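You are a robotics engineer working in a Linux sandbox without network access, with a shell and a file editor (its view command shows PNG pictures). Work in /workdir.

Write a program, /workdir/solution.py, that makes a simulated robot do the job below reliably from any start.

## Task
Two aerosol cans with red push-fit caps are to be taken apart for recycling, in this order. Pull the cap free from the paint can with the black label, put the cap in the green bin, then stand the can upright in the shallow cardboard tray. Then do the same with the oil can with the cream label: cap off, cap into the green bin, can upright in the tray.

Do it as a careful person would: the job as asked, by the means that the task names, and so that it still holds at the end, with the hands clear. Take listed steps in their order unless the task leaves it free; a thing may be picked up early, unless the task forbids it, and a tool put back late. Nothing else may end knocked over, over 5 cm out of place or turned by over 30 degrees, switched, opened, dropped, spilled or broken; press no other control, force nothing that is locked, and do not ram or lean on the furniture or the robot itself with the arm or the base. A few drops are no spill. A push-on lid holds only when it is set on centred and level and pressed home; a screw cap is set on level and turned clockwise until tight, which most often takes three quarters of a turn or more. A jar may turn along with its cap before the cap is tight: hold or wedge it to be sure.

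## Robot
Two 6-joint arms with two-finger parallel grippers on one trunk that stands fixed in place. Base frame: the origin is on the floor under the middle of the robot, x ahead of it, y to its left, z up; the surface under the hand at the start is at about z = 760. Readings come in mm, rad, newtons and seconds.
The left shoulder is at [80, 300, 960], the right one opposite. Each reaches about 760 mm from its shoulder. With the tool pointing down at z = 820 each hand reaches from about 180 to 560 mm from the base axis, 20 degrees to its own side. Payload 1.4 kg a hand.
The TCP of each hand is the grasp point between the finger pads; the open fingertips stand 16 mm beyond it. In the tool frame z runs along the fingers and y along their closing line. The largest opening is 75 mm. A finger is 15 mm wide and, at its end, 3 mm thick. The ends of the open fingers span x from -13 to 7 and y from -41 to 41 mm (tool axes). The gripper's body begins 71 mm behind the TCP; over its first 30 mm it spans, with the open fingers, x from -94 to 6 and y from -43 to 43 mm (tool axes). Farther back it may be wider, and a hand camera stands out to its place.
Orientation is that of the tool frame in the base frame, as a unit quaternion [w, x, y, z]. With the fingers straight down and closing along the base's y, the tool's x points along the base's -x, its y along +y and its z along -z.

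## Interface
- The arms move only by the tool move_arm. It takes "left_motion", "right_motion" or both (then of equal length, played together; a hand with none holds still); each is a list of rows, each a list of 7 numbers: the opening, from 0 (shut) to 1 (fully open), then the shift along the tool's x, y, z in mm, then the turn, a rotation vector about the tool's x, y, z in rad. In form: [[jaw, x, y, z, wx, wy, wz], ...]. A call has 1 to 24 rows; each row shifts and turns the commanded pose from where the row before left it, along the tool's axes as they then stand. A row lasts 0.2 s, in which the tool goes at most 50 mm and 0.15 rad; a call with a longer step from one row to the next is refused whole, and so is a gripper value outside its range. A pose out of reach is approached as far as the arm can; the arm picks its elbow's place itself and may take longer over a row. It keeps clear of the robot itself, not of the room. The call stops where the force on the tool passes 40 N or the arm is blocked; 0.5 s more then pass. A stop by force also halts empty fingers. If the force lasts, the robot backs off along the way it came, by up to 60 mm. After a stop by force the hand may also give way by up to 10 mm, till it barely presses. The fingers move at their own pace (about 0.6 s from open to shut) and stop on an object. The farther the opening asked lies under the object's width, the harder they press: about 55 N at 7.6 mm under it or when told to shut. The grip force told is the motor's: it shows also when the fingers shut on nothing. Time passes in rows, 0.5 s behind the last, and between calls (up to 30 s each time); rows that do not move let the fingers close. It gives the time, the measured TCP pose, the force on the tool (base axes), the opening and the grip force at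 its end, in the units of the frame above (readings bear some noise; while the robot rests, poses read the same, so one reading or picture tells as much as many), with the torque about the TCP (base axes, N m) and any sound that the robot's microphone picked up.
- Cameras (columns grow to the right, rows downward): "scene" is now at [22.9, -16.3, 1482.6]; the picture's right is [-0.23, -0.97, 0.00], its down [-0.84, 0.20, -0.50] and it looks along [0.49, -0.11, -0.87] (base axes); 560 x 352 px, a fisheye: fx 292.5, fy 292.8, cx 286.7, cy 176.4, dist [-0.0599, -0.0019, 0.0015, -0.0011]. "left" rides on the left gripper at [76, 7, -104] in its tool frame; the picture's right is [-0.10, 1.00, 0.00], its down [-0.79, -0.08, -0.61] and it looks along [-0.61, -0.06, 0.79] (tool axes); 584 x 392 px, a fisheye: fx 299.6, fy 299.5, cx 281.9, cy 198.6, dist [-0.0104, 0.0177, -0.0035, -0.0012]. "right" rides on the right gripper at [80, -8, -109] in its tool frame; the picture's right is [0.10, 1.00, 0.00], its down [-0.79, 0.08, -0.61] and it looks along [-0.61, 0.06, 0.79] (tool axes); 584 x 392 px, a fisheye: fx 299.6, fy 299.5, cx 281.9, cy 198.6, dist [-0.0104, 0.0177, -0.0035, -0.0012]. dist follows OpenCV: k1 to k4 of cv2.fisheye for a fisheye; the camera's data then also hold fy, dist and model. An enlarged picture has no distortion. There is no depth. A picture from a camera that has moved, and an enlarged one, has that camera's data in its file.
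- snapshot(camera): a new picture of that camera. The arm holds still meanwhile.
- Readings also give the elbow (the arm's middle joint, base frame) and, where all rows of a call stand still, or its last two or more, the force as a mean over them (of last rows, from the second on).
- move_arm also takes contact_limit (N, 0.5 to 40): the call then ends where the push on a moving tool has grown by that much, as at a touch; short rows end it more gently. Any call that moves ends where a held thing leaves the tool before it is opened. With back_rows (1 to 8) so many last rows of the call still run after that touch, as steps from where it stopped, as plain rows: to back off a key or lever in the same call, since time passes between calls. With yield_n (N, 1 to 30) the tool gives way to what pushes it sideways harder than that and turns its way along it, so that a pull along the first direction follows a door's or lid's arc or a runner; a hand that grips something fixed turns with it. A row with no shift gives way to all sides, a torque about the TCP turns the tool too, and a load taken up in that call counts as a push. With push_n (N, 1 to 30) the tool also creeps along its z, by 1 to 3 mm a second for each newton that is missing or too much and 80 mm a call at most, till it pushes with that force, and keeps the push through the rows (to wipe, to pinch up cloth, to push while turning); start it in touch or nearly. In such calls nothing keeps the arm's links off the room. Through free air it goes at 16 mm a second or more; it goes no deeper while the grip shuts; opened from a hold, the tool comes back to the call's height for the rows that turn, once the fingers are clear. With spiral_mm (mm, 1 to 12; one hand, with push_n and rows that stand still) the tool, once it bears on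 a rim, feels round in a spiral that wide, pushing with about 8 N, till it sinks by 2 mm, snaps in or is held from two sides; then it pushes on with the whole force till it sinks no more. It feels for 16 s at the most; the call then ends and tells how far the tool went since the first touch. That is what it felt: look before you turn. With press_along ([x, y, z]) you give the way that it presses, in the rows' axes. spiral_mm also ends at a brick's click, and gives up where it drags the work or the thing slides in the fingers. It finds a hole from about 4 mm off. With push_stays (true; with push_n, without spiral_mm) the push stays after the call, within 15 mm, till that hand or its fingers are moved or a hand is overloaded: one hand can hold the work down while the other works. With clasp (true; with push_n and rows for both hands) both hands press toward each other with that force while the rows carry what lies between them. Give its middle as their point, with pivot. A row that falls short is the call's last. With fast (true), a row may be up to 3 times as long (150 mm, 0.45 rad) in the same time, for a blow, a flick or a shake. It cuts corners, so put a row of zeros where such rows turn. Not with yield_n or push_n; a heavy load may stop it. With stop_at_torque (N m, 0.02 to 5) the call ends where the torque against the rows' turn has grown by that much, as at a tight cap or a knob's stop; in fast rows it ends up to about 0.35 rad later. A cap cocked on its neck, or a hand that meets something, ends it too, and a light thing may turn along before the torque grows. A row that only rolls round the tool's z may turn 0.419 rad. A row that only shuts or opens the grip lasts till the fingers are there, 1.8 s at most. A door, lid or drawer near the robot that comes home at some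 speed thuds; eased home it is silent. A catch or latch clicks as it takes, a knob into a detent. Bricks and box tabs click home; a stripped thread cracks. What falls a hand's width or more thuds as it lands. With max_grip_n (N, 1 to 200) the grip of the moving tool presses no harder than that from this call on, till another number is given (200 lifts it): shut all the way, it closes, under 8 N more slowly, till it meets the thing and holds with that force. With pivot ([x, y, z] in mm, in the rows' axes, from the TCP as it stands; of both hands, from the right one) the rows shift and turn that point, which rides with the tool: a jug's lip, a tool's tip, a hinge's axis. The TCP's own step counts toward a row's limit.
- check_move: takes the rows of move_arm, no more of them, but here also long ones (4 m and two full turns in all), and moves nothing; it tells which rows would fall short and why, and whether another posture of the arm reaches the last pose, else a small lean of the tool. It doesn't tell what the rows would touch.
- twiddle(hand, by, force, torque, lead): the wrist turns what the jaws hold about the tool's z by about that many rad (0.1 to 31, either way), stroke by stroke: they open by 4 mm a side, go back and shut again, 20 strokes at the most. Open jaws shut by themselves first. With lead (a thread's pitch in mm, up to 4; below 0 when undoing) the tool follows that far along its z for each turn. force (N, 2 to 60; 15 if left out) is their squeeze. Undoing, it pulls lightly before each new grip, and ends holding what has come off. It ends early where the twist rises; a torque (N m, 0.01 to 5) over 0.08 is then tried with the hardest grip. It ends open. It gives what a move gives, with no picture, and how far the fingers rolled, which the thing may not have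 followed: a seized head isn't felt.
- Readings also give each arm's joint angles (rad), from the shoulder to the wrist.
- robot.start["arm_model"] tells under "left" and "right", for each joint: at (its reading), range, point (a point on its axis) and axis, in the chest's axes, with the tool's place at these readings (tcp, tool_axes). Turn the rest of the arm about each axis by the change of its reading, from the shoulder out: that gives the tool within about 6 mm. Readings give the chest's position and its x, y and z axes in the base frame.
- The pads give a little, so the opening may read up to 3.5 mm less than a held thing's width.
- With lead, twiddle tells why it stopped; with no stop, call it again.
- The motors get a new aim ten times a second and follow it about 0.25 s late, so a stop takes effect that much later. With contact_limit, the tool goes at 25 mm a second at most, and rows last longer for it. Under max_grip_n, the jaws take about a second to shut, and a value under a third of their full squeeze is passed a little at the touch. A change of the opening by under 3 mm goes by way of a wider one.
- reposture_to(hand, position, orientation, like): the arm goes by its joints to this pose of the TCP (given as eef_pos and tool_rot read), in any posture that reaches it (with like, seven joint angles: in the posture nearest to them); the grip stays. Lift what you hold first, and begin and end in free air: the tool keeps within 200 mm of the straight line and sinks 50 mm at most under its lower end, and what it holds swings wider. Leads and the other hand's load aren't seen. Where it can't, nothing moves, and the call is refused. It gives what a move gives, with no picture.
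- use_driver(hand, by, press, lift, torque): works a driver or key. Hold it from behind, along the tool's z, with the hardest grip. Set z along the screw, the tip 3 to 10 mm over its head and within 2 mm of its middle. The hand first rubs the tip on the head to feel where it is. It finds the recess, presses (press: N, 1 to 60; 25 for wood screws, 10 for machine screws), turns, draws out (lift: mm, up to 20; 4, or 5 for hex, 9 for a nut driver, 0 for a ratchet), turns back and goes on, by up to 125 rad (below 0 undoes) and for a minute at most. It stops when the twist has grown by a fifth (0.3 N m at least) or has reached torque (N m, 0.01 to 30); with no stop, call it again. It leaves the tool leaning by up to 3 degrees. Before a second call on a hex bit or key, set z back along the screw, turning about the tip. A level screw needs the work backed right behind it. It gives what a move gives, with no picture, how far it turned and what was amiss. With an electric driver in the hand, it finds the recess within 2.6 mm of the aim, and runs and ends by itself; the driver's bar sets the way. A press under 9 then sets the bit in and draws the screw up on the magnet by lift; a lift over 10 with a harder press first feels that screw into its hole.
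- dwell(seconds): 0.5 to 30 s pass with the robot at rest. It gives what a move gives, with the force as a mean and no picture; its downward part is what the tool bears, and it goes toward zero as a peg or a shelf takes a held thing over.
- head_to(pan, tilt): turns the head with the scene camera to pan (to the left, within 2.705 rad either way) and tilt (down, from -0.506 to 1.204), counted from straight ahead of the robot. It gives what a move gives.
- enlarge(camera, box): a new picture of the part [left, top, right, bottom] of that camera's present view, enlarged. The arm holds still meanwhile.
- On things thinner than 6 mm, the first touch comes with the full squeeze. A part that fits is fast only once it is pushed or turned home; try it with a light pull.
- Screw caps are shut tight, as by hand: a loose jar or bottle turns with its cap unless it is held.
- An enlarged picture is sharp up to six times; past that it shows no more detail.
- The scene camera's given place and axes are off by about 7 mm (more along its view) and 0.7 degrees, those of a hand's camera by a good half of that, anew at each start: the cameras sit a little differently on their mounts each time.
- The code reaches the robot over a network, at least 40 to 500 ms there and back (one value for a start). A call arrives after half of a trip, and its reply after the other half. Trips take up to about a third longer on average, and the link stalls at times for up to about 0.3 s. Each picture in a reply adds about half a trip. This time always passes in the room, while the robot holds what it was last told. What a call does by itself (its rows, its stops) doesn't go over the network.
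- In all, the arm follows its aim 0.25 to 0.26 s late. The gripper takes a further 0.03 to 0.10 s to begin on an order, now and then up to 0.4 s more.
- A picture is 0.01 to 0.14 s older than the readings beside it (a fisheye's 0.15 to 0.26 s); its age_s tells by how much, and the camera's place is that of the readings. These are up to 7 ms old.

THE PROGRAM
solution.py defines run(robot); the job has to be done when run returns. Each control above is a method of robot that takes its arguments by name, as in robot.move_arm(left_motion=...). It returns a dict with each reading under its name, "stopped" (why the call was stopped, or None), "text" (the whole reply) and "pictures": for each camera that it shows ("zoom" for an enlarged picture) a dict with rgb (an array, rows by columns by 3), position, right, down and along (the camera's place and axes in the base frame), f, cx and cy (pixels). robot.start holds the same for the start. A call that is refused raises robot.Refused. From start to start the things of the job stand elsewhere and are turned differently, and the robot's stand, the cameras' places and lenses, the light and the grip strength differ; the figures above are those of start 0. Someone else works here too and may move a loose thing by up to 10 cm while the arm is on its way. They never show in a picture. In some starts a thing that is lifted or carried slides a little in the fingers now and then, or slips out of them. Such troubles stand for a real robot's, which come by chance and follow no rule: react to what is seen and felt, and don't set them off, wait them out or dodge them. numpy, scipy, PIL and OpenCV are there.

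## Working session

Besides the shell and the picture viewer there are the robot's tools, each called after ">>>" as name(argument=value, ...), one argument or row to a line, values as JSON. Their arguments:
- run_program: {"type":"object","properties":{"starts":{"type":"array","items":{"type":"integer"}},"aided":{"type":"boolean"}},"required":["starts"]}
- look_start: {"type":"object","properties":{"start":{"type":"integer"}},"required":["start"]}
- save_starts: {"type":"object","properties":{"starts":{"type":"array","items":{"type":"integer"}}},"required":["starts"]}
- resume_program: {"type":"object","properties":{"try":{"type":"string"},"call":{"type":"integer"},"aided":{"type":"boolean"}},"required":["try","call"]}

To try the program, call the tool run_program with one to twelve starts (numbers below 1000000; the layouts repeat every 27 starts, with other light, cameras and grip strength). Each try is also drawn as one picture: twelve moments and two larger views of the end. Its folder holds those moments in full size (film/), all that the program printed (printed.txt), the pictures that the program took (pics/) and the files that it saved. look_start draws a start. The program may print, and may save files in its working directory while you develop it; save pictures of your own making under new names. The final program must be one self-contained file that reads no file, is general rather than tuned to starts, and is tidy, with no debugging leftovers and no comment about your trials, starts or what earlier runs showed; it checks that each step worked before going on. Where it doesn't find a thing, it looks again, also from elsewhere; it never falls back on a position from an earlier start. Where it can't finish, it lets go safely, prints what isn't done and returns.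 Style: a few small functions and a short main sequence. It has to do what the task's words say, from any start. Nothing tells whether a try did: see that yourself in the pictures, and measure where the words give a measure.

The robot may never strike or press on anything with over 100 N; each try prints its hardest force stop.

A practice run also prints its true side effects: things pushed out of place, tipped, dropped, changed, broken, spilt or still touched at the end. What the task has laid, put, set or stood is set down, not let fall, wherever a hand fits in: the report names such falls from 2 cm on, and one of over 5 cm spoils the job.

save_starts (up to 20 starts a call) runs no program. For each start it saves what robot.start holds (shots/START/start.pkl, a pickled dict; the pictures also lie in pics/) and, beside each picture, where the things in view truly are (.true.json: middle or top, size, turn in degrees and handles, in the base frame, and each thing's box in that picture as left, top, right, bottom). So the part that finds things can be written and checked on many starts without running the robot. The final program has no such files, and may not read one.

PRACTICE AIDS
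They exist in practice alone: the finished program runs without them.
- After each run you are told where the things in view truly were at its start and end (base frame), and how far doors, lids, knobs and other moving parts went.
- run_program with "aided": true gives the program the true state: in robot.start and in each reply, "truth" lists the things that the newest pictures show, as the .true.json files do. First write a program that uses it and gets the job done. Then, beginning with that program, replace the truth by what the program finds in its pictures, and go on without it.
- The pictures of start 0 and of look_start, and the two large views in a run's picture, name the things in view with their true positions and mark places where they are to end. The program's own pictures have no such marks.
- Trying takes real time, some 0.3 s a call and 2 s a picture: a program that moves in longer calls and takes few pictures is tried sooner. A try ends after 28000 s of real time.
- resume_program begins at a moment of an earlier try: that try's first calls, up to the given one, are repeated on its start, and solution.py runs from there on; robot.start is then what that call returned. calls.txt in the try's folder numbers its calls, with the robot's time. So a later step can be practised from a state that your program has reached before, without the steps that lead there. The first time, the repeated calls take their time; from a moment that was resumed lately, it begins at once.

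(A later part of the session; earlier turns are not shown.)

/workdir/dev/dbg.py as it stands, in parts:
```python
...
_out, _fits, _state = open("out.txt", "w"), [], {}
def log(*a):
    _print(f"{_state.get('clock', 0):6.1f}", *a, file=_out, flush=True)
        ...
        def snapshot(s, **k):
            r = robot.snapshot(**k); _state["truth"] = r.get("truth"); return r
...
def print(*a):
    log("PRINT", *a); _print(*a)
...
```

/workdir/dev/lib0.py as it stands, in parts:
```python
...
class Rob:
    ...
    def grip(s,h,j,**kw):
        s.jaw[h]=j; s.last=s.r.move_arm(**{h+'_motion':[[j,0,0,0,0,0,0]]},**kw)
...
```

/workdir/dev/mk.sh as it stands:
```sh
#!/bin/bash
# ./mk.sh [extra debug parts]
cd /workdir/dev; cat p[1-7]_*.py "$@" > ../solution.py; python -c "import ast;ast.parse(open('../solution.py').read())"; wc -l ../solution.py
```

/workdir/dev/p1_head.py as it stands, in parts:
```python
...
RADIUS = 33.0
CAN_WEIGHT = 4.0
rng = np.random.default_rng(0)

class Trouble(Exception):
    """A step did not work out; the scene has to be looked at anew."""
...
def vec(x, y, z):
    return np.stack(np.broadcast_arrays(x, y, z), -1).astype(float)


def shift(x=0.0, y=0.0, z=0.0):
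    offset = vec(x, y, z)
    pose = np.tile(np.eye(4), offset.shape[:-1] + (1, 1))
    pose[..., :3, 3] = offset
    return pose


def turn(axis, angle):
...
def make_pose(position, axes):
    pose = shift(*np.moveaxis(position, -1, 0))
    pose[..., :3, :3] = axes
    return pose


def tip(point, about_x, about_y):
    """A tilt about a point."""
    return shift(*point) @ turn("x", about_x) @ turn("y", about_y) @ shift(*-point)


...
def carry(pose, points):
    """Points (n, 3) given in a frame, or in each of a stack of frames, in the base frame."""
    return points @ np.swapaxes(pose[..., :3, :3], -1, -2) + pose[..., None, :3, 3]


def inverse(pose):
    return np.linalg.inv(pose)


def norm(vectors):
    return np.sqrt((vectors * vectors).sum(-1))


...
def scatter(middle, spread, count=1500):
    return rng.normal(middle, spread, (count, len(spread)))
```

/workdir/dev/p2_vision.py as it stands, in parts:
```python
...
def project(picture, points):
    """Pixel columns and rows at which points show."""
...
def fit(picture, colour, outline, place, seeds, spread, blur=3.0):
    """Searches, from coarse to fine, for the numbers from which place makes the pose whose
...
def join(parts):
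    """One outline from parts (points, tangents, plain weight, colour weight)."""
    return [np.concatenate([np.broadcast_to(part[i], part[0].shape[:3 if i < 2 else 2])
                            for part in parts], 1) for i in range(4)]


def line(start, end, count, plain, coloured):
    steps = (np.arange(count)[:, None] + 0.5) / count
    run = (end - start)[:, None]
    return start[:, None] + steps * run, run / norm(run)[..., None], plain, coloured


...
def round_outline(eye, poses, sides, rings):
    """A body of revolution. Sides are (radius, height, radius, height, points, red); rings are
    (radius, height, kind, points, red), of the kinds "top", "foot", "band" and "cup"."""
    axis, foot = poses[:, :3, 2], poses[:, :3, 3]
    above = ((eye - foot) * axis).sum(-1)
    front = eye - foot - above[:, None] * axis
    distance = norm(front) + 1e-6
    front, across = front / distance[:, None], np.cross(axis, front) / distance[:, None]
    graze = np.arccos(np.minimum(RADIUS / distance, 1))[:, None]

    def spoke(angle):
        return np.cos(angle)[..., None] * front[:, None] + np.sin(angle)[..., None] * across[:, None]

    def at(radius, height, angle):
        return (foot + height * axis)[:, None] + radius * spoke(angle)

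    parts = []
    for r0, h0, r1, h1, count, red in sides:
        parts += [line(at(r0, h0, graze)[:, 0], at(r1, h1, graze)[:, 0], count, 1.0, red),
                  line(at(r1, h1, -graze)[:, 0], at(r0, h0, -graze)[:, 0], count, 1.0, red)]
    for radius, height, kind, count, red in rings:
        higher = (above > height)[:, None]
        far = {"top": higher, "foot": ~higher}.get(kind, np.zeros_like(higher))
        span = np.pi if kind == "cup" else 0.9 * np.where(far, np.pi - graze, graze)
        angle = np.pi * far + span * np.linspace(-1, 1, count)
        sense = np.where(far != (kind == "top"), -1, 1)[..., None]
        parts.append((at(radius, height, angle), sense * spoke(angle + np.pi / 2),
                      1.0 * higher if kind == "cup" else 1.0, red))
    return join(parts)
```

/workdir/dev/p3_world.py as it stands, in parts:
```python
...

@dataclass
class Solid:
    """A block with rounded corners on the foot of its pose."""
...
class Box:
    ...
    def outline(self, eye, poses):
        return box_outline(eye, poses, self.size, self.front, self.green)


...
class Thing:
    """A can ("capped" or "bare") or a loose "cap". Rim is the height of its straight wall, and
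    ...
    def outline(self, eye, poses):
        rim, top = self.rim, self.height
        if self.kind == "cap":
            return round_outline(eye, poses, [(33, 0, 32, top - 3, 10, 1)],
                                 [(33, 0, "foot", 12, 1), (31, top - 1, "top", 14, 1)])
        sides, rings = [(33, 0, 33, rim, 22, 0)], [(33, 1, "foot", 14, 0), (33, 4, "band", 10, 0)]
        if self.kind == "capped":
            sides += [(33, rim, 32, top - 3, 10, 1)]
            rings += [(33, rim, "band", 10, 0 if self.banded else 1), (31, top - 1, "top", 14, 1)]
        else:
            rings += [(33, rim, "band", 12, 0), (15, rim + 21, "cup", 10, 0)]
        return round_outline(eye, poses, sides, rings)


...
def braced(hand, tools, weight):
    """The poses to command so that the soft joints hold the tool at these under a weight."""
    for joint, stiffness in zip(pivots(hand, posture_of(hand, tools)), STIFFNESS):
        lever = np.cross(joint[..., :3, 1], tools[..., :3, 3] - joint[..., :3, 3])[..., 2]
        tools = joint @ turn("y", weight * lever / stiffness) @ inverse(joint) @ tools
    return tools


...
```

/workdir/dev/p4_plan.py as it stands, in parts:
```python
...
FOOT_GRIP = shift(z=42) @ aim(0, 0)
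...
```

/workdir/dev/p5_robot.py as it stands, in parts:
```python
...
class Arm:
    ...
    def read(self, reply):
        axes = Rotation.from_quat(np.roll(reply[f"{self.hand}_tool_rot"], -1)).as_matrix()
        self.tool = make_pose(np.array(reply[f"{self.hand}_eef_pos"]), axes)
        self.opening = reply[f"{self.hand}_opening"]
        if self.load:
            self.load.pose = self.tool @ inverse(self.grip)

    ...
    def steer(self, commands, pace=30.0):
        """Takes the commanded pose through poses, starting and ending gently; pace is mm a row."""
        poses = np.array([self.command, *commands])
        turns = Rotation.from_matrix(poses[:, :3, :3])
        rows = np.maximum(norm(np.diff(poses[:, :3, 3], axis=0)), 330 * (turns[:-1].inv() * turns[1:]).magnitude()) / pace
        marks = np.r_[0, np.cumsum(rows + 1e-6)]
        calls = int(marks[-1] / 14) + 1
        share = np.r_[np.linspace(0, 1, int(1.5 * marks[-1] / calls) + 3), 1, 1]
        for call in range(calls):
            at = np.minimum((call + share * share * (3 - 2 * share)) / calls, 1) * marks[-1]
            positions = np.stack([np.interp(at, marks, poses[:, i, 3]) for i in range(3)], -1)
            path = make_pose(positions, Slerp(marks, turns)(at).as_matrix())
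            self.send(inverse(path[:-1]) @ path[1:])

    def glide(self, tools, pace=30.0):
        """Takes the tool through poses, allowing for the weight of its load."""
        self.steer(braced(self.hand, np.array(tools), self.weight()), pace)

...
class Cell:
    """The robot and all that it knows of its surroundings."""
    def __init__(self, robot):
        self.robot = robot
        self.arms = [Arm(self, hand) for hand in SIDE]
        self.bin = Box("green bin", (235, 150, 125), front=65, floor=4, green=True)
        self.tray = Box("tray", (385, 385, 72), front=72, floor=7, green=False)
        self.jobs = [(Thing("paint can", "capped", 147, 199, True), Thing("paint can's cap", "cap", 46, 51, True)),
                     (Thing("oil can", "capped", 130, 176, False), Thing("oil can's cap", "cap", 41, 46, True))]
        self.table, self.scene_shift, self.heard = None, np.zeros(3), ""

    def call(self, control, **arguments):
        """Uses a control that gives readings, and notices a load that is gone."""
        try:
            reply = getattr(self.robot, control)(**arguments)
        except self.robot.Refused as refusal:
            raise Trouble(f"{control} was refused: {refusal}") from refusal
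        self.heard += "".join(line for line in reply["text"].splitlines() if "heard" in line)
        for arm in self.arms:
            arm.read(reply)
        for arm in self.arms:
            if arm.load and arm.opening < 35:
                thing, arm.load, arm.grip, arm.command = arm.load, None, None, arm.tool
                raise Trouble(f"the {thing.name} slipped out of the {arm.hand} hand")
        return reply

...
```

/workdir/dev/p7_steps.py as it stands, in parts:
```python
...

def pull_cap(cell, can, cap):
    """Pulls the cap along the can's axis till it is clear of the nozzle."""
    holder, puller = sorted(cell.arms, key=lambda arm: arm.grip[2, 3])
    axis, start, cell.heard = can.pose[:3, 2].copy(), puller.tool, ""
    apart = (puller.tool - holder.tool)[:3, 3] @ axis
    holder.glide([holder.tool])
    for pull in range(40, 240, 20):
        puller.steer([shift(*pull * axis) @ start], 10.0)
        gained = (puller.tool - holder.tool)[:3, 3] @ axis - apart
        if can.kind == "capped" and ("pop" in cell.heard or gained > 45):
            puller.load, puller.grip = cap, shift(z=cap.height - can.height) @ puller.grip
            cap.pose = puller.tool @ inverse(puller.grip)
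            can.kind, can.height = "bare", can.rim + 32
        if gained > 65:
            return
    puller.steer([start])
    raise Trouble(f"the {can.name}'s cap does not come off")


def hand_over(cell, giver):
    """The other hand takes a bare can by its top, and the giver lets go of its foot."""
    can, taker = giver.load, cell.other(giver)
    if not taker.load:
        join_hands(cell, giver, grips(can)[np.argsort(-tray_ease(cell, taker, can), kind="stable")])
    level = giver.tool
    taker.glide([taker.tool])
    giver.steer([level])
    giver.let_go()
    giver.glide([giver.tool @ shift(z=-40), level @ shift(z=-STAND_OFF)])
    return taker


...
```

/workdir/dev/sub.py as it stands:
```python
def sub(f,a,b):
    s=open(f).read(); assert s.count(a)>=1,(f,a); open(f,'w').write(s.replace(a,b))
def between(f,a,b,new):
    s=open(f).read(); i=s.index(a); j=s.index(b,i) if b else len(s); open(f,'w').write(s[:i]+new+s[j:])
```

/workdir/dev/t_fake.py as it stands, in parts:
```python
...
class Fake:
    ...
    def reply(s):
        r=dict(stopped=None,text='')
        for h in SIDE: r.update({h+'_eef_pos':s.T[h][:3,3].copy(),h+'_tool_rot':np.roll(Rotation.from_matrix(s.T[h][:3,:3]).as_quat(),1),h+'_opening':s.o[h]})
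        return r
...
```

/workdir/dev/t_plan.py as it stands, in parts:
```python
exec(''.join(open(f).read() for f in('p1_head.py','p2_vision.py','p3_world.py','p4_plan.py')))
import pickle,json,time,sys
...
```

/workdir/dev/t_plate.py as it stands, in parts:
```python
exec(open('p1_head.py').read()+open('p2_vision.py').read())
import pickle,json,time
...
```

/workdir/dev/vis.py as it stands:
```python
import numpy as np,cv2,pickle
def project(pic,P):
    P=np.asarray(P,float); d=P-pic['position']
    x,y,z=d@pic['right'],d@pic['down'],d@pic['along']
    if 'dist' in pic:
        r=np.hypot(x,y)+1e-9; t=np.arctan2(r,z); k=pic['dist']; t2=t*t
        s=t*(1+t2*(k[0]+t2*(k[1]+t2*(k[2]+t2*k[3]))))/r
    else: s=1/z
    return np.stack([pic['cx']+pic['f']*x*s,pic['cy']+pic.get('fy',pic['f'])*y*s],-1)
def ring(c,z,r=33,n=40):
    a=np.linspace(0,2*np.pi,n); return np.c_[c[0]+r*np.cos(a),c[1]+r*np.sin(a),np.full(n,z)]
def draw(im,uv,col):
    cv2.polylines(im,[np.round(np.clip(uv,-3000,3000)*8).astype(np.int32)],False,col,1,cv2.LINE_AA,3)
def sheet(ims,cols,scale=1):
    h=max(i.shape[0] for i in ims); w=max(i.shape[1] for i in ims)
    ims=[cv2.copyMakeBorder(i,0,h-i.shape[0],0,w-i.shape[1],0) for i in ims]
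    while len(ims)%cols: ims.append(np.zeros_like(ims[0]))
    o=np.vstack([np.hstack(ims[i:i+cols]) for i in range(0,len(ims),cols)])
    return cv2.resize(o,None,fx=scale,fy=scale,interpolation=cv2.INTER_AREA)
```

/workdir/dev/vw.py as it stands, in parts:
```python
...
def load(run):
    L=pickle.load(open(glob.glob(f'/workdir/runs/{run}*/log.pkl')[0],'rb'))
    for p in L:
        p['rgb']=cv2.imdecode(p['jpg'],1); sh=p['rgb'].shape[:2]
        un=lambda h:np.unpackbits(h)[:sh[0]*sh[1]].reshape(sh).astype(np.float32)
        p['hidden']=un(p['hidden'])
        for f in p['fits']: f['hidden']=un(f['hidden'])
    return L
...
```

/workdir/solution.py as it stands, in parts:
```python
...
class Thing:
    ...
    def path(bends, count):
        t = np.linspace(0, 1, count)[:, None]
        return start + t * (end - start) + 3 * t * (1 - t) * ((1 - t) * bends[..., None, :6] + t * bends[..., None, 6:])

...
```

View /workdir/pics/a.png

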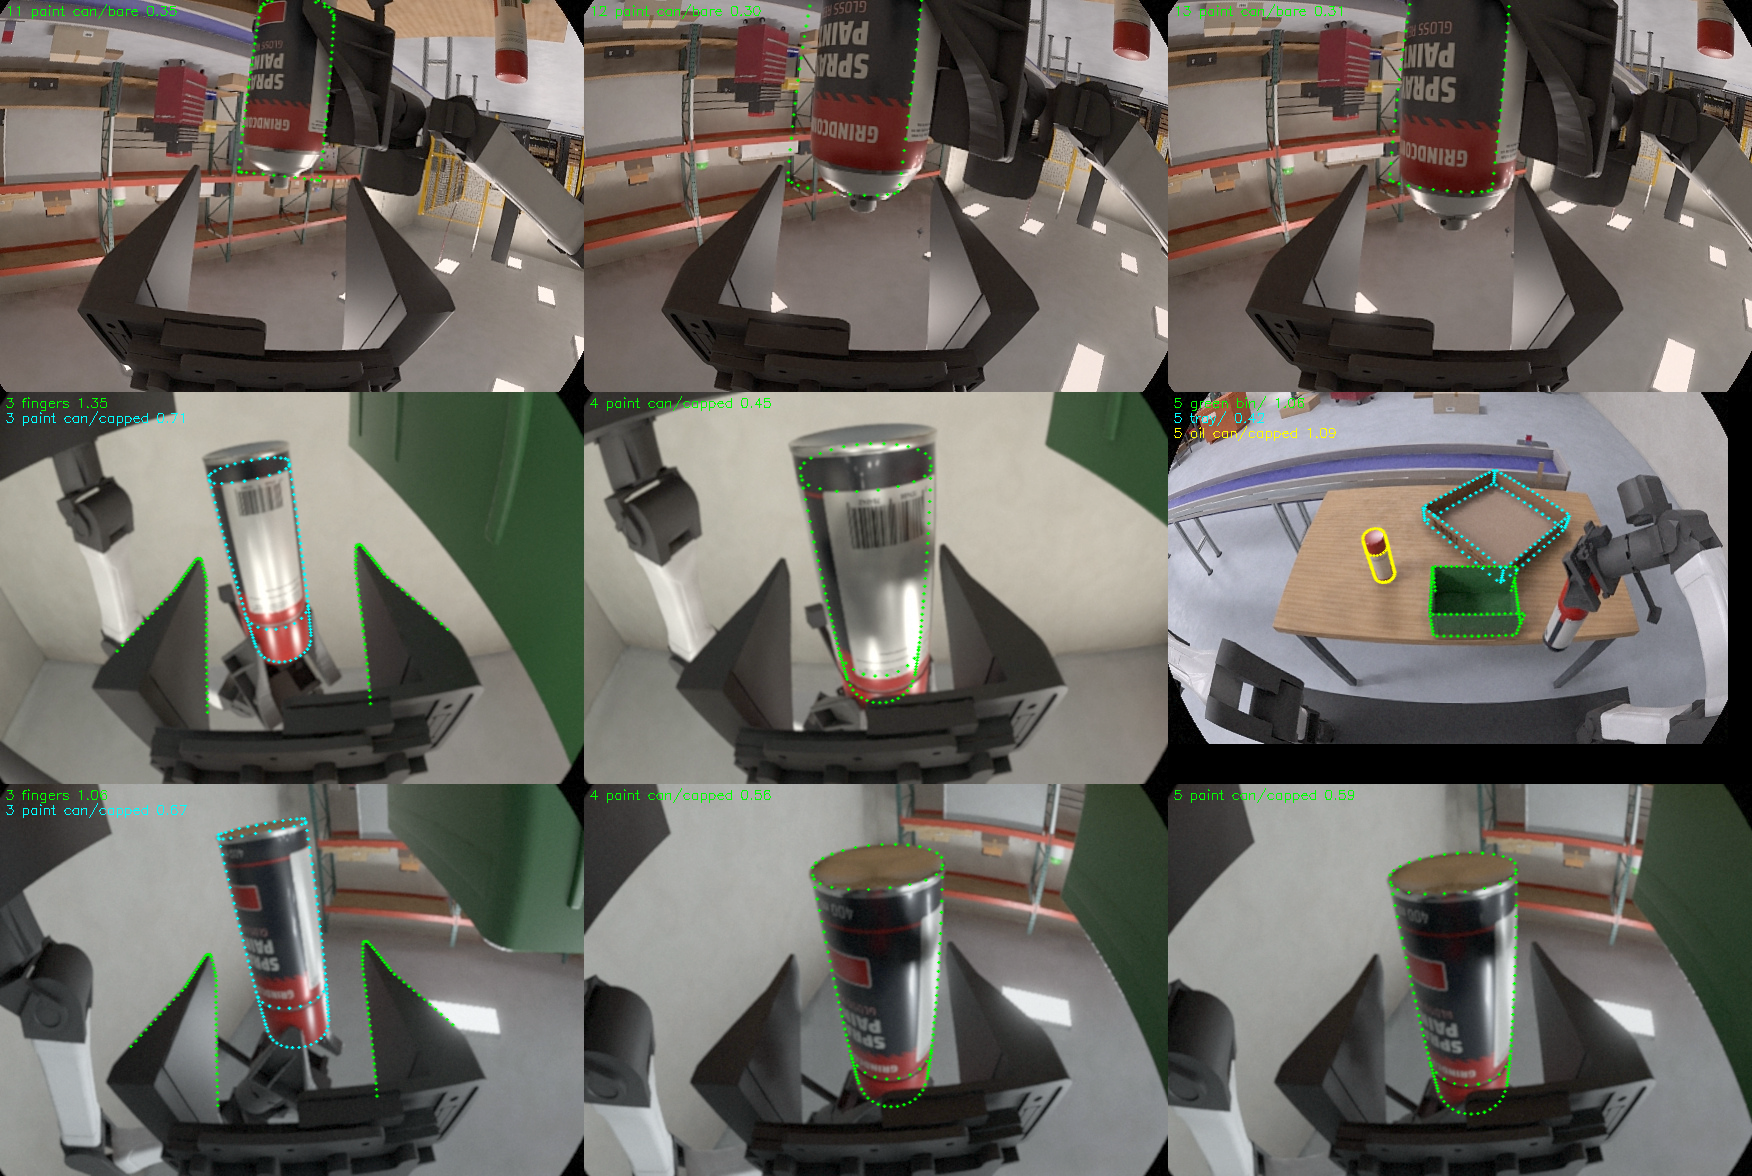

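```bash
cd /workdir/dev; cat > t1.py <<'E'
from vw import *
ims=[]
for run,idx in [('014',[32,33,28,29,13]),('017_start1',[19,20,23,8,11,12,13])]:
    L=load(run)
    for i in idx:
        im=L[i]['rgb'][:300,130:430,::-1]; im=cv2.resize((255*(im/255.)**.8).astype(np.uint8),None,fx=1.6,fy=1.6,interpolation=cv2.INTER_CUBIC)
        for uv in L[i]['fits'][-1]['uv'][::2]: cv2.circle(im,tuple(np.round((np.clip(uv,-99,999)-[130,0])*1.6).astype(int)),1,(0,255,0),-1)
        ims.append(im)
        if i in(32,11): print([t for t in L[i]['truth'] if 'can' in t['name']])
cv2.imwrite('/workdir/pics/a.png',sheet(ims,4,1))
E
python t1.py
```

```text
[{'name': 'spray can', 'centre': [692.0, -220.0, 853.0], 'size': [66.0, 66.0, 179.0], 'yaw': -66.0, 'tilt': 0, 'foot_top_z': [764.0, 942.0]}, {'name': 'penetrating oil can', 'centre': [600.0, 2.0, 1010.0], 'size': [66.0, 66.0, 162.0], 'yaw': 173.0, 'tilt': 2, 'foot_top_z': [928.0, 1092.0]}]
[{'name': 'spray can', 'centre': [518.0, -9.0, 1038.0], 'size': [66.0, 66.0, 179.0], 'yaw': -124.0, 'tilt': 20, 'foot_top_z': [938.0, 1137.0]}, {'name': 'penetrating oil can', 'centre': [663.0, 193.0, 841.0], 'size': [66.0, 66.0, 162.0], 'yaw': -82.0, 'tilt': 0, 'foot_top_z': [760.0, 921.0]}]
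```

View /workdir/pics/a.png

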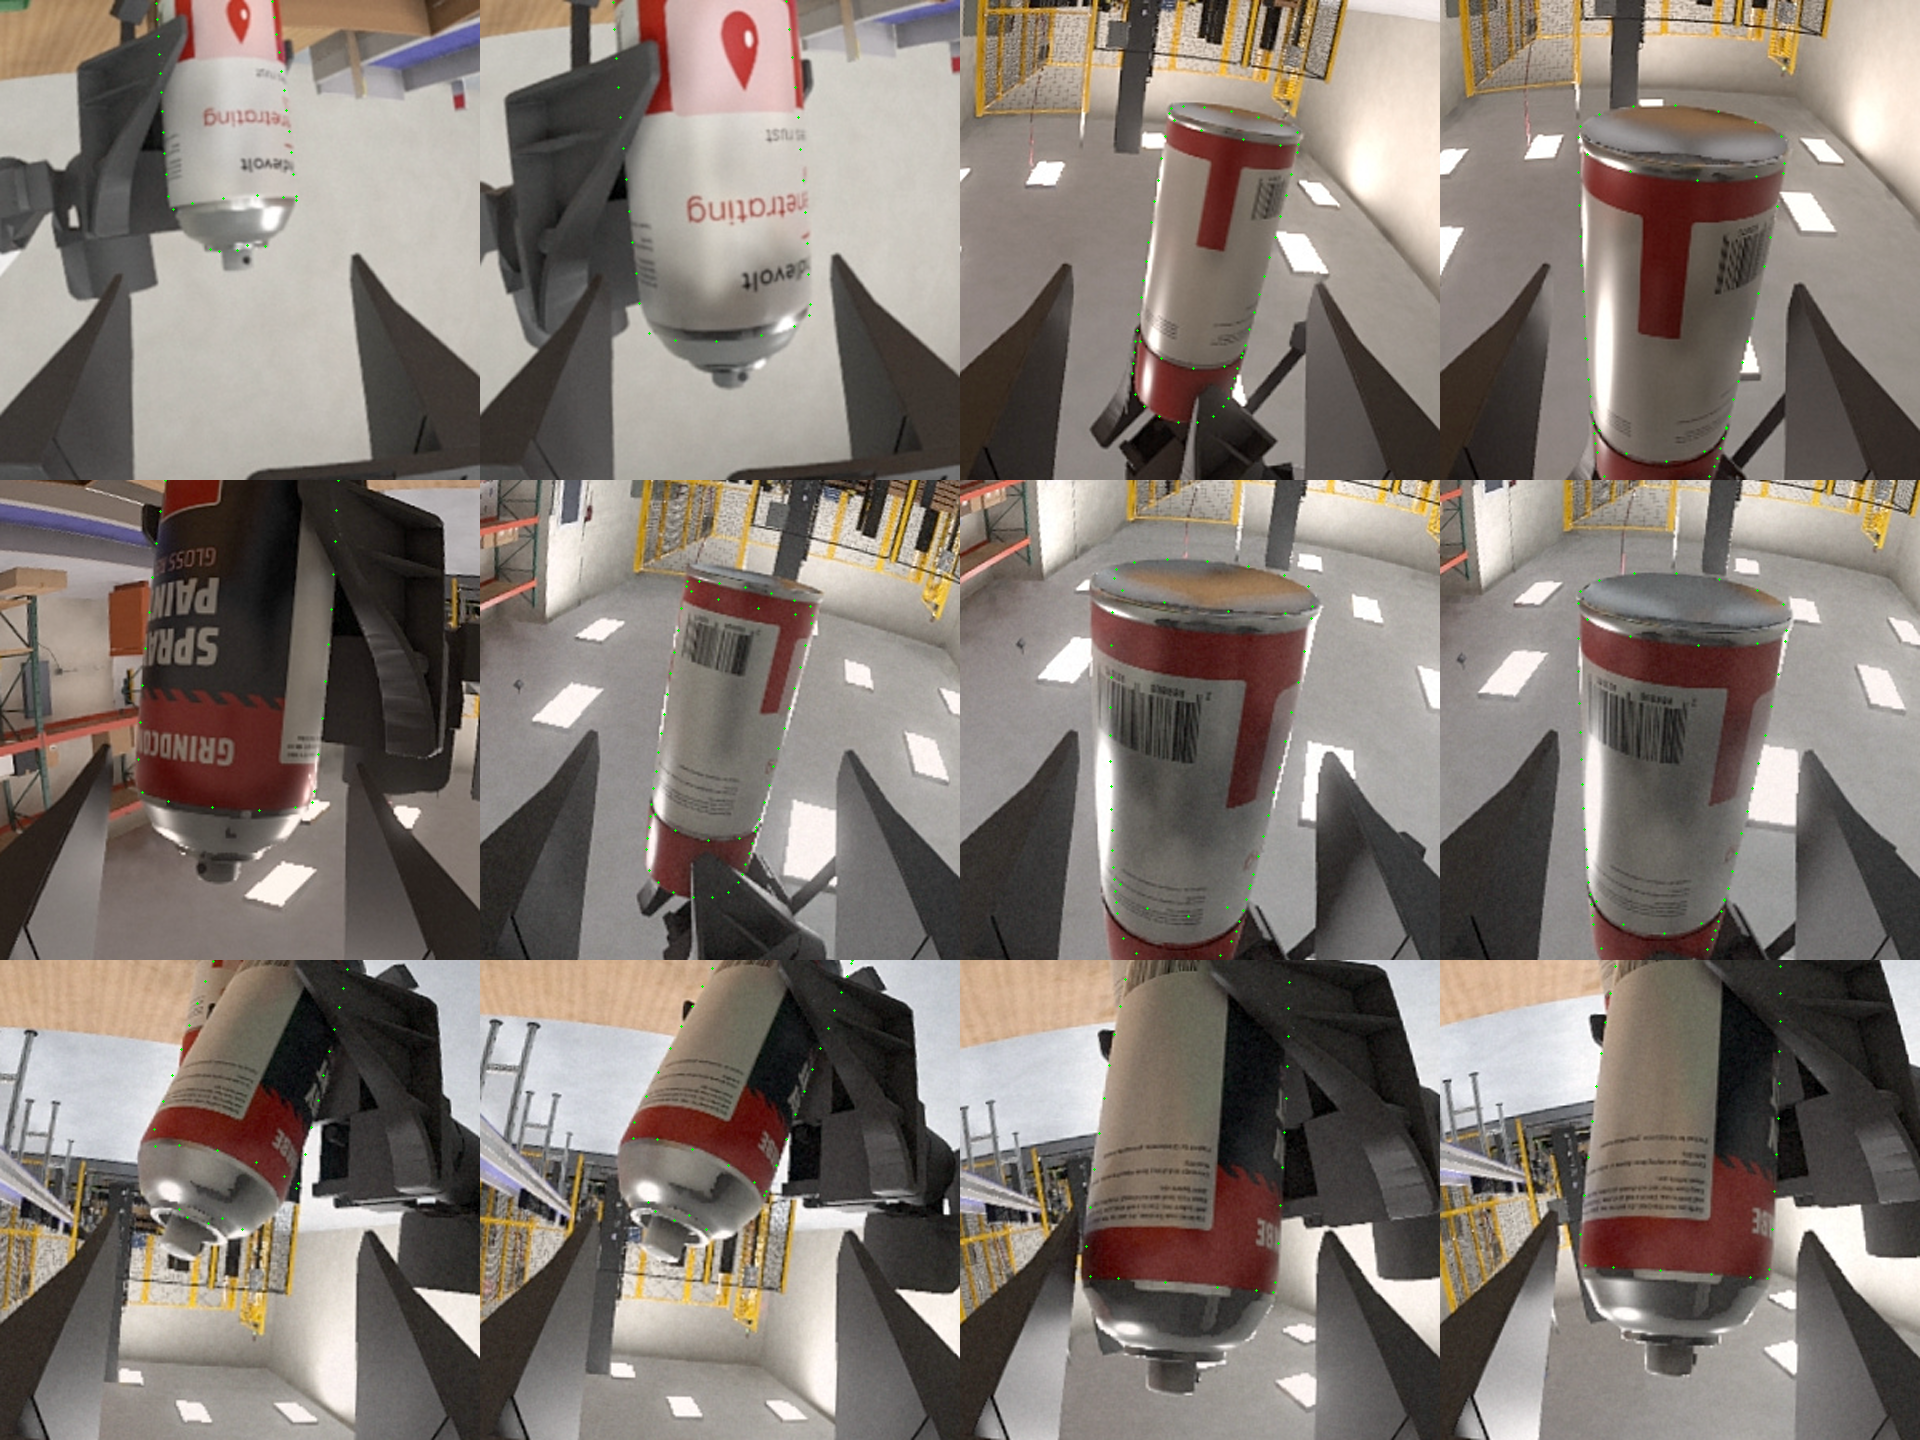

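```bash
cd /workdir/dev; cat > tr.py <<'E'
import sys
from vw import *
L=load(sys.argv[1])
for i,p in enumerate(L):
    if p['truth']: print(i,p['clock'],p['camera'],[(t['name'][:5],[int(v) for v in t['centre']],t.get('tilt')) for t in p['truth'] if sys.argv[2] in t['name']])
E
python tr.py 017_start1 spray | head -16;  cut -c1-125 ../runs/017_start1/out.txt | grep -v "scene" | awk '($1>74 && $1<112) || ($1>393 && $1<445)'
```

```text
0 23.0 scene [('spray', [233, -194, 849], 0)]
1 37.7 right [('spray', [233, -194, 849], 0)]
2 41.1 right [('spray', [233, -194, 849], 0)]
3 66.2 left [('spray', [287, -263, 969], 2)]
4 70.0 left [('spray', [287, -263, 969], 2)]
5 73.8 left [('spray', [287, -263, 969], 2)]
6 117.4 right [('spray', [583, 46, 989], 19)]
7 145.5 right [('spray', [583, 46, 988], 19)]
8 171.5 right [('spray', [509, 18, 1020], 20)]
9 188.9 scene [('spray', [509, 18, 1018], 20)]
10 199.8 scene [('spray', [508, 18, 1018], 21)]
11 220.1 right [('spray', [518, -9, 1038], 20)]
12 225.8 right [('spray', [521, -8, 1035], 20)]
13 229.8 right [('spray', [521, -8, 1035], 20)]
14 270.7 scene [('spray', [642, -474, 958], 4)]
15 308.5 scene [('spray', [637, -482, 853], 0)]
  76.3    mv l 6 [ 281.3 -243.5  922.6] off [ 2.1 -0.8 -3.8] [ 0.5  0.2 -0. ] F [-3.  4.  1.] op 74.9
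  78.1    mv l 5 [ 284.8 -244.9  912. ] off [ 0.3 -1.8 -2.9] [0.2 0.2 0.1] F [-1.  3.  2.] op 74.9
  79.6    mv l 4 [ 283.8 -245.6  911.2] off [-0.6 -2.  -1.2] [-0.2  0.2  0.2] F [-2.  3.  2.] op 74.9
  81.6    mv l 6 [ 290.8 -266.   917. ] off [-0.6 -2.4 -4.3] [ 0.5  0.3 -0.1] F [-1.  4.  2.] op 74.9
  83.1    mv l 4 [ 290.7 -266.9  912.6] off [-0.5 -1.9 -3. ] [ 0.5  0.1 -0.2] F [-1.  4.  2.] op 74.9
  84.8    mv l 1 [ 290.3 -267.3  912.6] off [-0.1 -1.5 -3. ] [ 0.5  0.2 -0.2] F [-1.  4.  2.] op 64.6
  84.8 pull_cap paint can paint can's cap
  86.8    mv l 6 [ 291.7 -267.1  915.1] off [ 1.1 -6.  47.1] [-7.3 -3.3 -0. ] F [ 1. -1. -3.] op 64.6
  89.1    mv r 8 [ 290.6 -256.7 1090.1] off [ 0.7  1.3 10.1] [ 1.  -1.3 -0.2] F [-2. -0. -8.] op 65.0
  91.3    mv r 7 [ 290.8 -256.8 1107.6] off [ 1.5  2.8 12.5] [ 1.4 -2.2 -0.2] F [-1.  0. -9.] op 65.0
  93.5    mv r 7 [ 291.6 -256.8 1124.6] off [ 1.7  4.1 15.4] [ 1.7 -3.2 -0.2] F [ -1.  -1. -11.] op 65.0
  95.6    mv r 7 [ 291.9 -256.4 1141.7] off [ 2.4  5.  18.3] [ 1.7 -4.1 -0.2] F [ -1.   0. -13.] op 65.0
  97.8    mv r 7 [ 296.2 -253.2 1179.2] off [-1.   3.1  0.7] [ 0.5 -0.4  0.3] F [-2.  0. -4.] op 65.0
  97.8    TEXT ['heard: pop']
  97.8 put_in_bin right [486. -46. 801.]p66
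 104.1    mv l 18 [ 506.7 -186.  1032.1] off [ 6.2 -3.8 48.4] [-5.8 -6.5 -0.5] F [-4.  3. -4.] op 64.6
 108.5    mv l 18 [582.3  60.8 936.5] off [ 5.   0.2 25.7] [-1.1 -6.1 -0.2] F [ 1. -0. -2.] op 64.6
 395.1    mv r 6 [378.4 104.  988.6] off [ 0.6  1.2 -2.9] [-0.3  0.2  0.1] F [-2. -2.  0.] op 74.9
 397.1    mv r 6 [396.9 115.4 992.5] off [-0.3  2.9 -5.8] [-0.5  0.6  0.3] F [-2. -3.  2.] op 74.9
 398.6    mv r 4 [396.6 117.6 988.9] off [-0.8  2.3 -5.1] [-0.4  0.4  0.3] F [-2. -3.  2.] op 74.9
 400.3    mv r 1 [397.  117.5 989. ] off [-1.2  2.4 -5.2] [-0.4  0.3  0.3] F [-2. -3.  0.] op 64.6
 400.3 pull_cap oil can oil can's cap
 402.3    mv r 6 [398.6 116.5 992.1] off [ 0.4  3.9 41.3] [ 6.3 -4.2  0.3] F [ 1.  2. -4.] op 64.6
 404.4    mv l 7 [ 388.5  106.  1117.1] off [-1.  -2.3 15.2] [-2.  -0.8 -0.2] F [-4.  2. -8.] op 64.0
 406.6    mv l 7 [ 388.6  104.9 1130.7] off [-1.2 -3.4 21.5] [-2.7 -1.4 -0.2] F [ -4.   1. -10.] op 64.0
 408.8    mv l 7 [ 389.4  103.5 1148.3] off [-2.  -4.1 23.8] [-3.5 -2.4 -0.5] F [ -3.   1. -11.] op 64.0
 410.9    mv l 7 [ 389.9  102.7 1166. ] off [-2.6 -5.4 25.9] [-3.8 -3.4 -0.6] F [ -4.   1. -12.] op 64.0
 412.5    mv l 7 [ 390.3  101.4 1177. ] off [-3.  -6.2 34.8] [-4.2 -4.2 -0.6] F [ -4.   2. -15.] op 64.0
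 413.6    mv l 7 [ 390.2  101.4 1177.1] off [-3.  -8.3 54.6] [-4.1 -4.2 -0.7] F [ 1.  2. -8.] op 64.0
 414.8    mv l 7 [ 389.8  101.8 1177.9] off [ -2.6 -10.8  73.7] [-4.1 -4.2 -0.7] F [ -4.   2. -15.] op 64.0
 415.9    mv l 7 [ 389.3  101.5 1179. ] off [ -2.2 -12.7  92.5] [-4.1 -4.  -1. ] F [ 6.  1. -2.] op 64.0
 417.1    mv l 7 [ 388.8  101.6 1180. ] off [ -1.8 -14.9 111.4] [-4.1 -4.  -1. ] F [ -2.   1. -12.] op 64.0
 418.3    mv l 7 [ 388.7  101.7 1180.1] off [ -1.7 -17.1 131.2] [-4.1 -4.  -1. ] F [ 5.  1. -3.] op 64.0
 422.0    mv l 15 [ 418.9  110.8 1039.3] off [-31.3  -2.9  53.2] [ 3.2 12.7 -0.7] F [2. 1. 9.] op 64.0
 422.0    TEXT ['heard: pop']
 422.0 PRINT the oil can's cap does not come off
 423.8 survey
 426.2 pull_cap oil can oil can's cap
 429.3    mv r 7 [393.8  92.4 920.1] off [ 8.6 13.4 54.1] [ 8.6 -6.  -0.2] F [-2. -1. -5.] op 64.3
 432.8    mv l 14 [ 425.   110.4 1005.3] off [-2.7  4.7 70.2] [4.1 4.2 1.4] F [-3. -1.  6.] op 64.0
 435.0    mv l 7 [ 423.5  114.3 1010.6] off [ 1.1  1.9 84.7] [3.  2.8 1.1] F [-3. -0.  0.] op 64.0
 437.2    mv l 7 [ 422.4  117.5 1022. ] off [ 4.5 -0.1 93.1] [2.2 1.3 0.8] F [-4. -1. -1.] op 64.0
 439.3    mv l 7 [ 425.1  121.7 1036.4] off [ 4.1 -3.2 98.6] [ 1.4  0.4 -0.1] F [-3.  0. -2.] op 64.0
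 441.5    mv l 7 [ 428.4  125.9 1056. ] off [ 3.1 -6.2 98.8] [ 1.   0.6 -0.5] F [-3. -0. -3.] op 64.0
 443.8    mv l 7 [ 431.6  129.2 1075.4] off [ 2.2 -8.4 99.2] [ 0.8  0.7 -0.8] F [-3. -1. -2.] op 64.0
```

```bash
cd /workdir/dev; grep "mv r" ../runs/017_start1/out.txt | awk '$1<85' | tail -1; grep " 8[3-6]\.[0-9] s" ../runs/017_start1/calls.txt
cat > x_pull.py <<'E'

_pp = _print
def run(robot):
    cell = Cell(robot); holder, puller = cell.arms
    holder.jaw = puller.jaw = 0.0
    holder.command = shift(-0.1, -1.5, -3) @ holder.tool
    puller.command = braced("right", puller.tool, 3.6)
    h0, p0 = holder.tool, puller.tool
    can = h0 @ inverse(FOOT_GRIP)
    def rot(a, b): return np.degrees(Rotation.from_matrix(a[:3, :3] @ b[:3, :3].T).as_rotvec())
    def show(tag):
        r = _state["reply"]
        log("##", tag, "holder", (holder.tool - h0)[:3, 3], rot(holder.tool, h0), np.round(r["left_force"]), r["left_wrist_torque"], "puller", (puller.tool - p0)[:3, 3], rot(puller.tool, p0), np.round(r["right_force"]), r["right_wrist_torque"], cell.heard)
    MODE
    p = cell.snapshot("scene"); log("##", [(t["name"], t["centre"], t.get("tilt")) for t in p["truth"] if t["name"] in ("spray can", "lid")])
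E
cat > m1.txt <<'E'
    holder.steer([braced("left", h0, 1.0)]); show("brace")
    up = shift(z=15) @ braced("right", p0, 3.0)
    puller.steer([up]); show("pull")
    pivot = make_pose(carry(can, vec([0], 0, 147))[0] + [0, 0, 15], can[:3, :3])
    for angle in np.arange(0.06, 0.5, 0.06):
        puller.steer([pivot @ turn("x", angle) @ inverse(pivot) @ up]); show(f"rock {angle:.2f}")
        if cell.heard: break
    puller.steer([shift(z=70) @ p0]); show("off")
E
cat > mkx.sh <<'E'
python - $1 $2 <<'P'
import sys
s=open(sys.argv[1]).read().replace('    MODE\n',open(sys.argv[2]).read()); open('/tmp/x.py','w').write(s)
P
./mk.sh dbg.py /tmp/x.py
E
bash mkx.sh x_pull.py m1.txt
```

```text
  55.9    mv r 11 [ 288.8 -257.8 1059.2] off [10.3  0.6 12.8] [ 0.2 -4.1  0.3] F [-1.  0. -5.] op 65.0
32 83.1 s move_arm
33 84.8 s move_arm
34 86.8 s move_arm
1322 ../solution.py
```

>>> resume_program(
  try="017_start1",
  call=33,
  aided=true,
)

```text
start 1: the program ran to its end; ended at 92 s after 5 calls; force stops 0; side effects: spray paint is still touched; spray paint/cap is still touched; spray paint does not stay where it was left; picture: runs/018_start1/film.png
truly, at the start (base frame, mm): spray can middle [233.0, -194.0, 849.0], turned -91.0 degrees; lid middle [233.0, -194.0, 933.0], turned -91.0 degrees; bin green top [412.0, -82.0, 764.0], turned 122.0 degrees; small cardboard tray middle [664.0, -359.0, 796.0], turned 67.0 degrees; penetrating oil can middle [663.0, 193.0, 841.0], turned -82.0 degrees; lid middle [663.0, 193.0, 913.0], turned -82.0 degrees; parts bin middle [412.0, -82.0, 822.0], turned 122.0 degrees
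truly, at the end (base frame, mm): spray can middle [286.0, -264.0, 947.0], turned -118.0 degrees; lid middle [291.0, -260.0, 1123.0], turned -118.0 degrees; bin green top [412.0, -82.0, 764.0], turned 122.0 degrees; small cardboard tray middle [664.0, -359.0, 796.0], turned 67.0 degrees; penetrating oil can middle [663.0, 193.0, 841.0], turned -82.0 degrees; lid middle [663.0, 193.0, 913.0], turned -82.0 degrees; parts bin middle [412.0, -82.0, 822.0], turned 122.0 degrees
```

```bash
cd /workdir; grep "##\|Error" runs/018*/out.txt | cut -c1-230
```

```text
  86.4 ## brace holder [0.8 0.3 1. ] [-0.1 -0.   0. ] [ 0.  0. -2.] [-0.16, -0.04, -0.1] puller [0.  0.  0.1] [0. 0. 0.] [-1.  1. -5.] [0.03, -0.01, 0.07] 
  88.1 ## pull holder [ 0.7 -1.4  9.4] [-1.7 -0.2 -0. ] [ 0. -1. -2.] [0.1, 0.13, -0.01] puller [ 0.9 -0.6  8.5] [-0.3  0.7  0.1] [ -2.   1. -10.] [0.0, -0.24, -0.05] 
  89.6 ## rock 0.06 holder [ -1.9   5.  -21. ] [ 3.9  1.4 -0.2] [ 0. -0. -2.] [-0.13, -0.05, 0.01] puller [ 4.1 -0.8 25.3] [ 1.4 -6.   0.3] [0. 0. 1.] [-0.03, 0.1, -0.05] heard: pop
  91.6 ## off holder [ -1.9   5.1 -21.4] [ 4.   1.4 -0.3] [-1.  0. -3.] [-0.15, -0.11, -0.02] puller [ 2.4  1.9 68.7] [ 0.3 -0.7  0.5] [-1. -0. -4.] [0.01, -0.06, 0.02] heard: pop
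  91.6 ## [('spray can', [286.0, -264.0, 947.0], 5), ('lid', [291.0, -260.0, 1123.0], 2), ('lid', [663.0, 193.0, 913.0], 0)]
```

```bash
cd /workdir/dev; cat > ed.py <<'E'
from sub import *
between('p7_steps.py','def pull_cap','def hand_over','''def pull_cap(cell, can, cap):
    """Pulls the cap along the can's axis, and rocks it more and more till it comes."""
    holder, puller = sorted(cell.arms, key=lambda arm: arm.grip[2, 3])
    neck, start = holder.tool @ inverse(holder.grip) @ shift(z=can.rim), puller.tool
    apart, pulling = norm((puller.tool - holder.tool)[:3, 3]), braced(puller.hand, start, PULL)
    for step in range(10):
        rock = turn("x", 0.035 * step * (-1) ** step)
        puller.steer([neck @ shift(z=30 + 4 * step) @ rock @ inverse(neck) @ pulling], 15.0)
        if norm((puller.tool - holder.tool)[:3, 3]) > apart + 30:
            puller.load, puller.grip = cap, shift(z=cap.height - can.height) @ puller.grip
            cap.pose = puller.tool @ inverse(puller.grip)
            can.kind, can.height = "bare", can.rim + 32
            return puller.glide([shift(z=85) @ start])
    raise Trouble(f"the {can.name}'s cap does not come off")


''')
sub('p1_head.py','CAN_WEIGHT = 4.0\n','CAN_WEIGHT, PULL = 4.0, 6.0\n')
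sub('p5_robot.py','''        self.table, self.scene_shift, self.heard = None, np.zeros(3), ""''','''        self.table, self.scene_shift = None, np.zeros(3)''')
sub('p5_robot.py','''        self.heard += "".join(line for line in reply["text"].splitlines() if "heard" in line)
''','')
between('p2_vision.py','''    for r0, h0, r1, h1, count, red in sides:''','''    for radius, height, kind''','''    for r0, h0, r1, h1, count, red in sides:
        cosine = ((r0 - (above - h0) * (r0 - r1) / (h1 - h0)) / distance)[:, None]
        angle, shows = np.arccos(np.clip(cosine, -1, 1)), 1.0 * (abs(cosine) < 1)
        parts += [line(at(r0, h0, angle)[:, 0], at(r1, h1, angle)[:, 0], count, shows, shows * red),
                  line(at(r1, h1, -angle)[:, 0], at(r0, h0, -angle)[:, 0], count, shows, shows * red)]
''')
between('p3_world.py','''        sides, rings = [(33, 0, 33, rim''','''        return round_outline(eye, poses, sides, rings)''','''        low, high = 1 - self.banded, 1 * self.banded
        sides = [(33, 4, 33, 17, 4, low), (33, 17, 33, rim - 14, 16, 0), (33, rim - 14, 33, rim, 4, high)]
        rings = [(32, 0, "foot", 12, 0), (33, 4, "band", 10, low), (33, 17, "band", 8, -low)]
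        if self.kind == "capped":
            sides += [(33, rim, 32, top - 3, 8, 1)]
            rings += [(33, rim, "band", 10, low), (31, top - 1, "top", 12, 1)]
        else:
            sides += [(r0, rim + h0, r1, rim + h1, 3, 0) for (r0, h0), (r1, h1) in zip(DOME, DOME[1:]) if h1 > h0]
            rings += [(33, rim, "band", 12, -high), (16, rim + 20, "cup", 8, 0), (7.5, top, "top", 4, 0)]
''')
sub('p3_world.py','''@dataclass
class Solid:''','''DOME = [(32.5, 1), (29, 8), (24, 14), (17, 19), (7.5, 19), (7.5, 32)]  # radius, height over the rim


@dataclass
class Solid:''')
E
python ed.py; ./mk.sh
cat > ds.py <<'E'
import sys; sys.path.insert(0,'/workdir')
from vw import *
import solution as S
from solution import *
np.set_printoptions(precision=1,suppress=True,linewidth=200)
def thing_of(name):
    n,k=name.split('/')
    rim,h,b={'paint can':(147,199,True),'oil can':(130,176,False),"paint can's cap":(46,51,True),"oil can's cap":(41,46,True)}[n]
    return Thing(n,k,rim,rim+32 if k=='bare' else h,b)
def sights(runs):
    for run in runs:
        for i,p in enumerate(load(run)):
            for f in p['fits']:
                if p['camera']!='scene' and 'can' in f['name']:
                    p['hidden']=f['hidden']; yield run,i,p,f,thing_of(f['name'])
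def big(p,th,pose,doubt,gz,reps=6,n=6000):
    def place(x,y,z,a,b): return pose@shift(x,y,z)@tip(np.array([0,0,gz]),a,b)
    sp=np.array([doubt,doubt,.7*doubt,.1,.1])
    return max((fit(p,'red',th.outline,place,scatter(0,sp,n),sp/2,blur=bl) for bl in [3,5,7]*(reps//3)),key=lambda r:r[0])
def crop(p,th,pose,txt,S=1.3,box=(130,0,300)):
    x,y,w=box; im=p['rgb'][y:y+w,x:x+w,::-1]; im=cv2.resize((255*(im/255.)**.8).astype(np.uint8),None,fx=S,fy=S,interpolation=cv2.INTER_CUBIC)
    o=th.outline(p['position'],pose[None])
    for uv in project(p,o[0])[0][o[2][0]>0]: cv2.circle(im,tuple(np.round(((np.clip(uv,-99,999)-[x,y]+.5)*S-.5)*4).astype(int)),4,(0,255,0),-1,cv2.LINE_AA,2)
    cv2.putText(im,txt,(3,im.shape[0]-6),0,.5,(0,255,255)); return im
E
cat > t2.py <<'E'
from ds import *
ims=[]
for run,i,p,f,th in sights(['014','017_start0','017_start1']):
    if th.kind=='bare':
        sc,pose,n=big(p,th,f['pose'],14,th.rim-26); ims.append(crop(p,th,pose,f'{run[-1]}:{i} {sc:.2f} old {f["score"]:.2f}',1.55))
cv2.imwrite('/workdir/pics/a.png',sheet(ims[:12],4,1))
E
time python t2.py
```

```text
1223 ../solution.py
real	0m29.136s
user	0m24.359s
sys	0m3.928s
```

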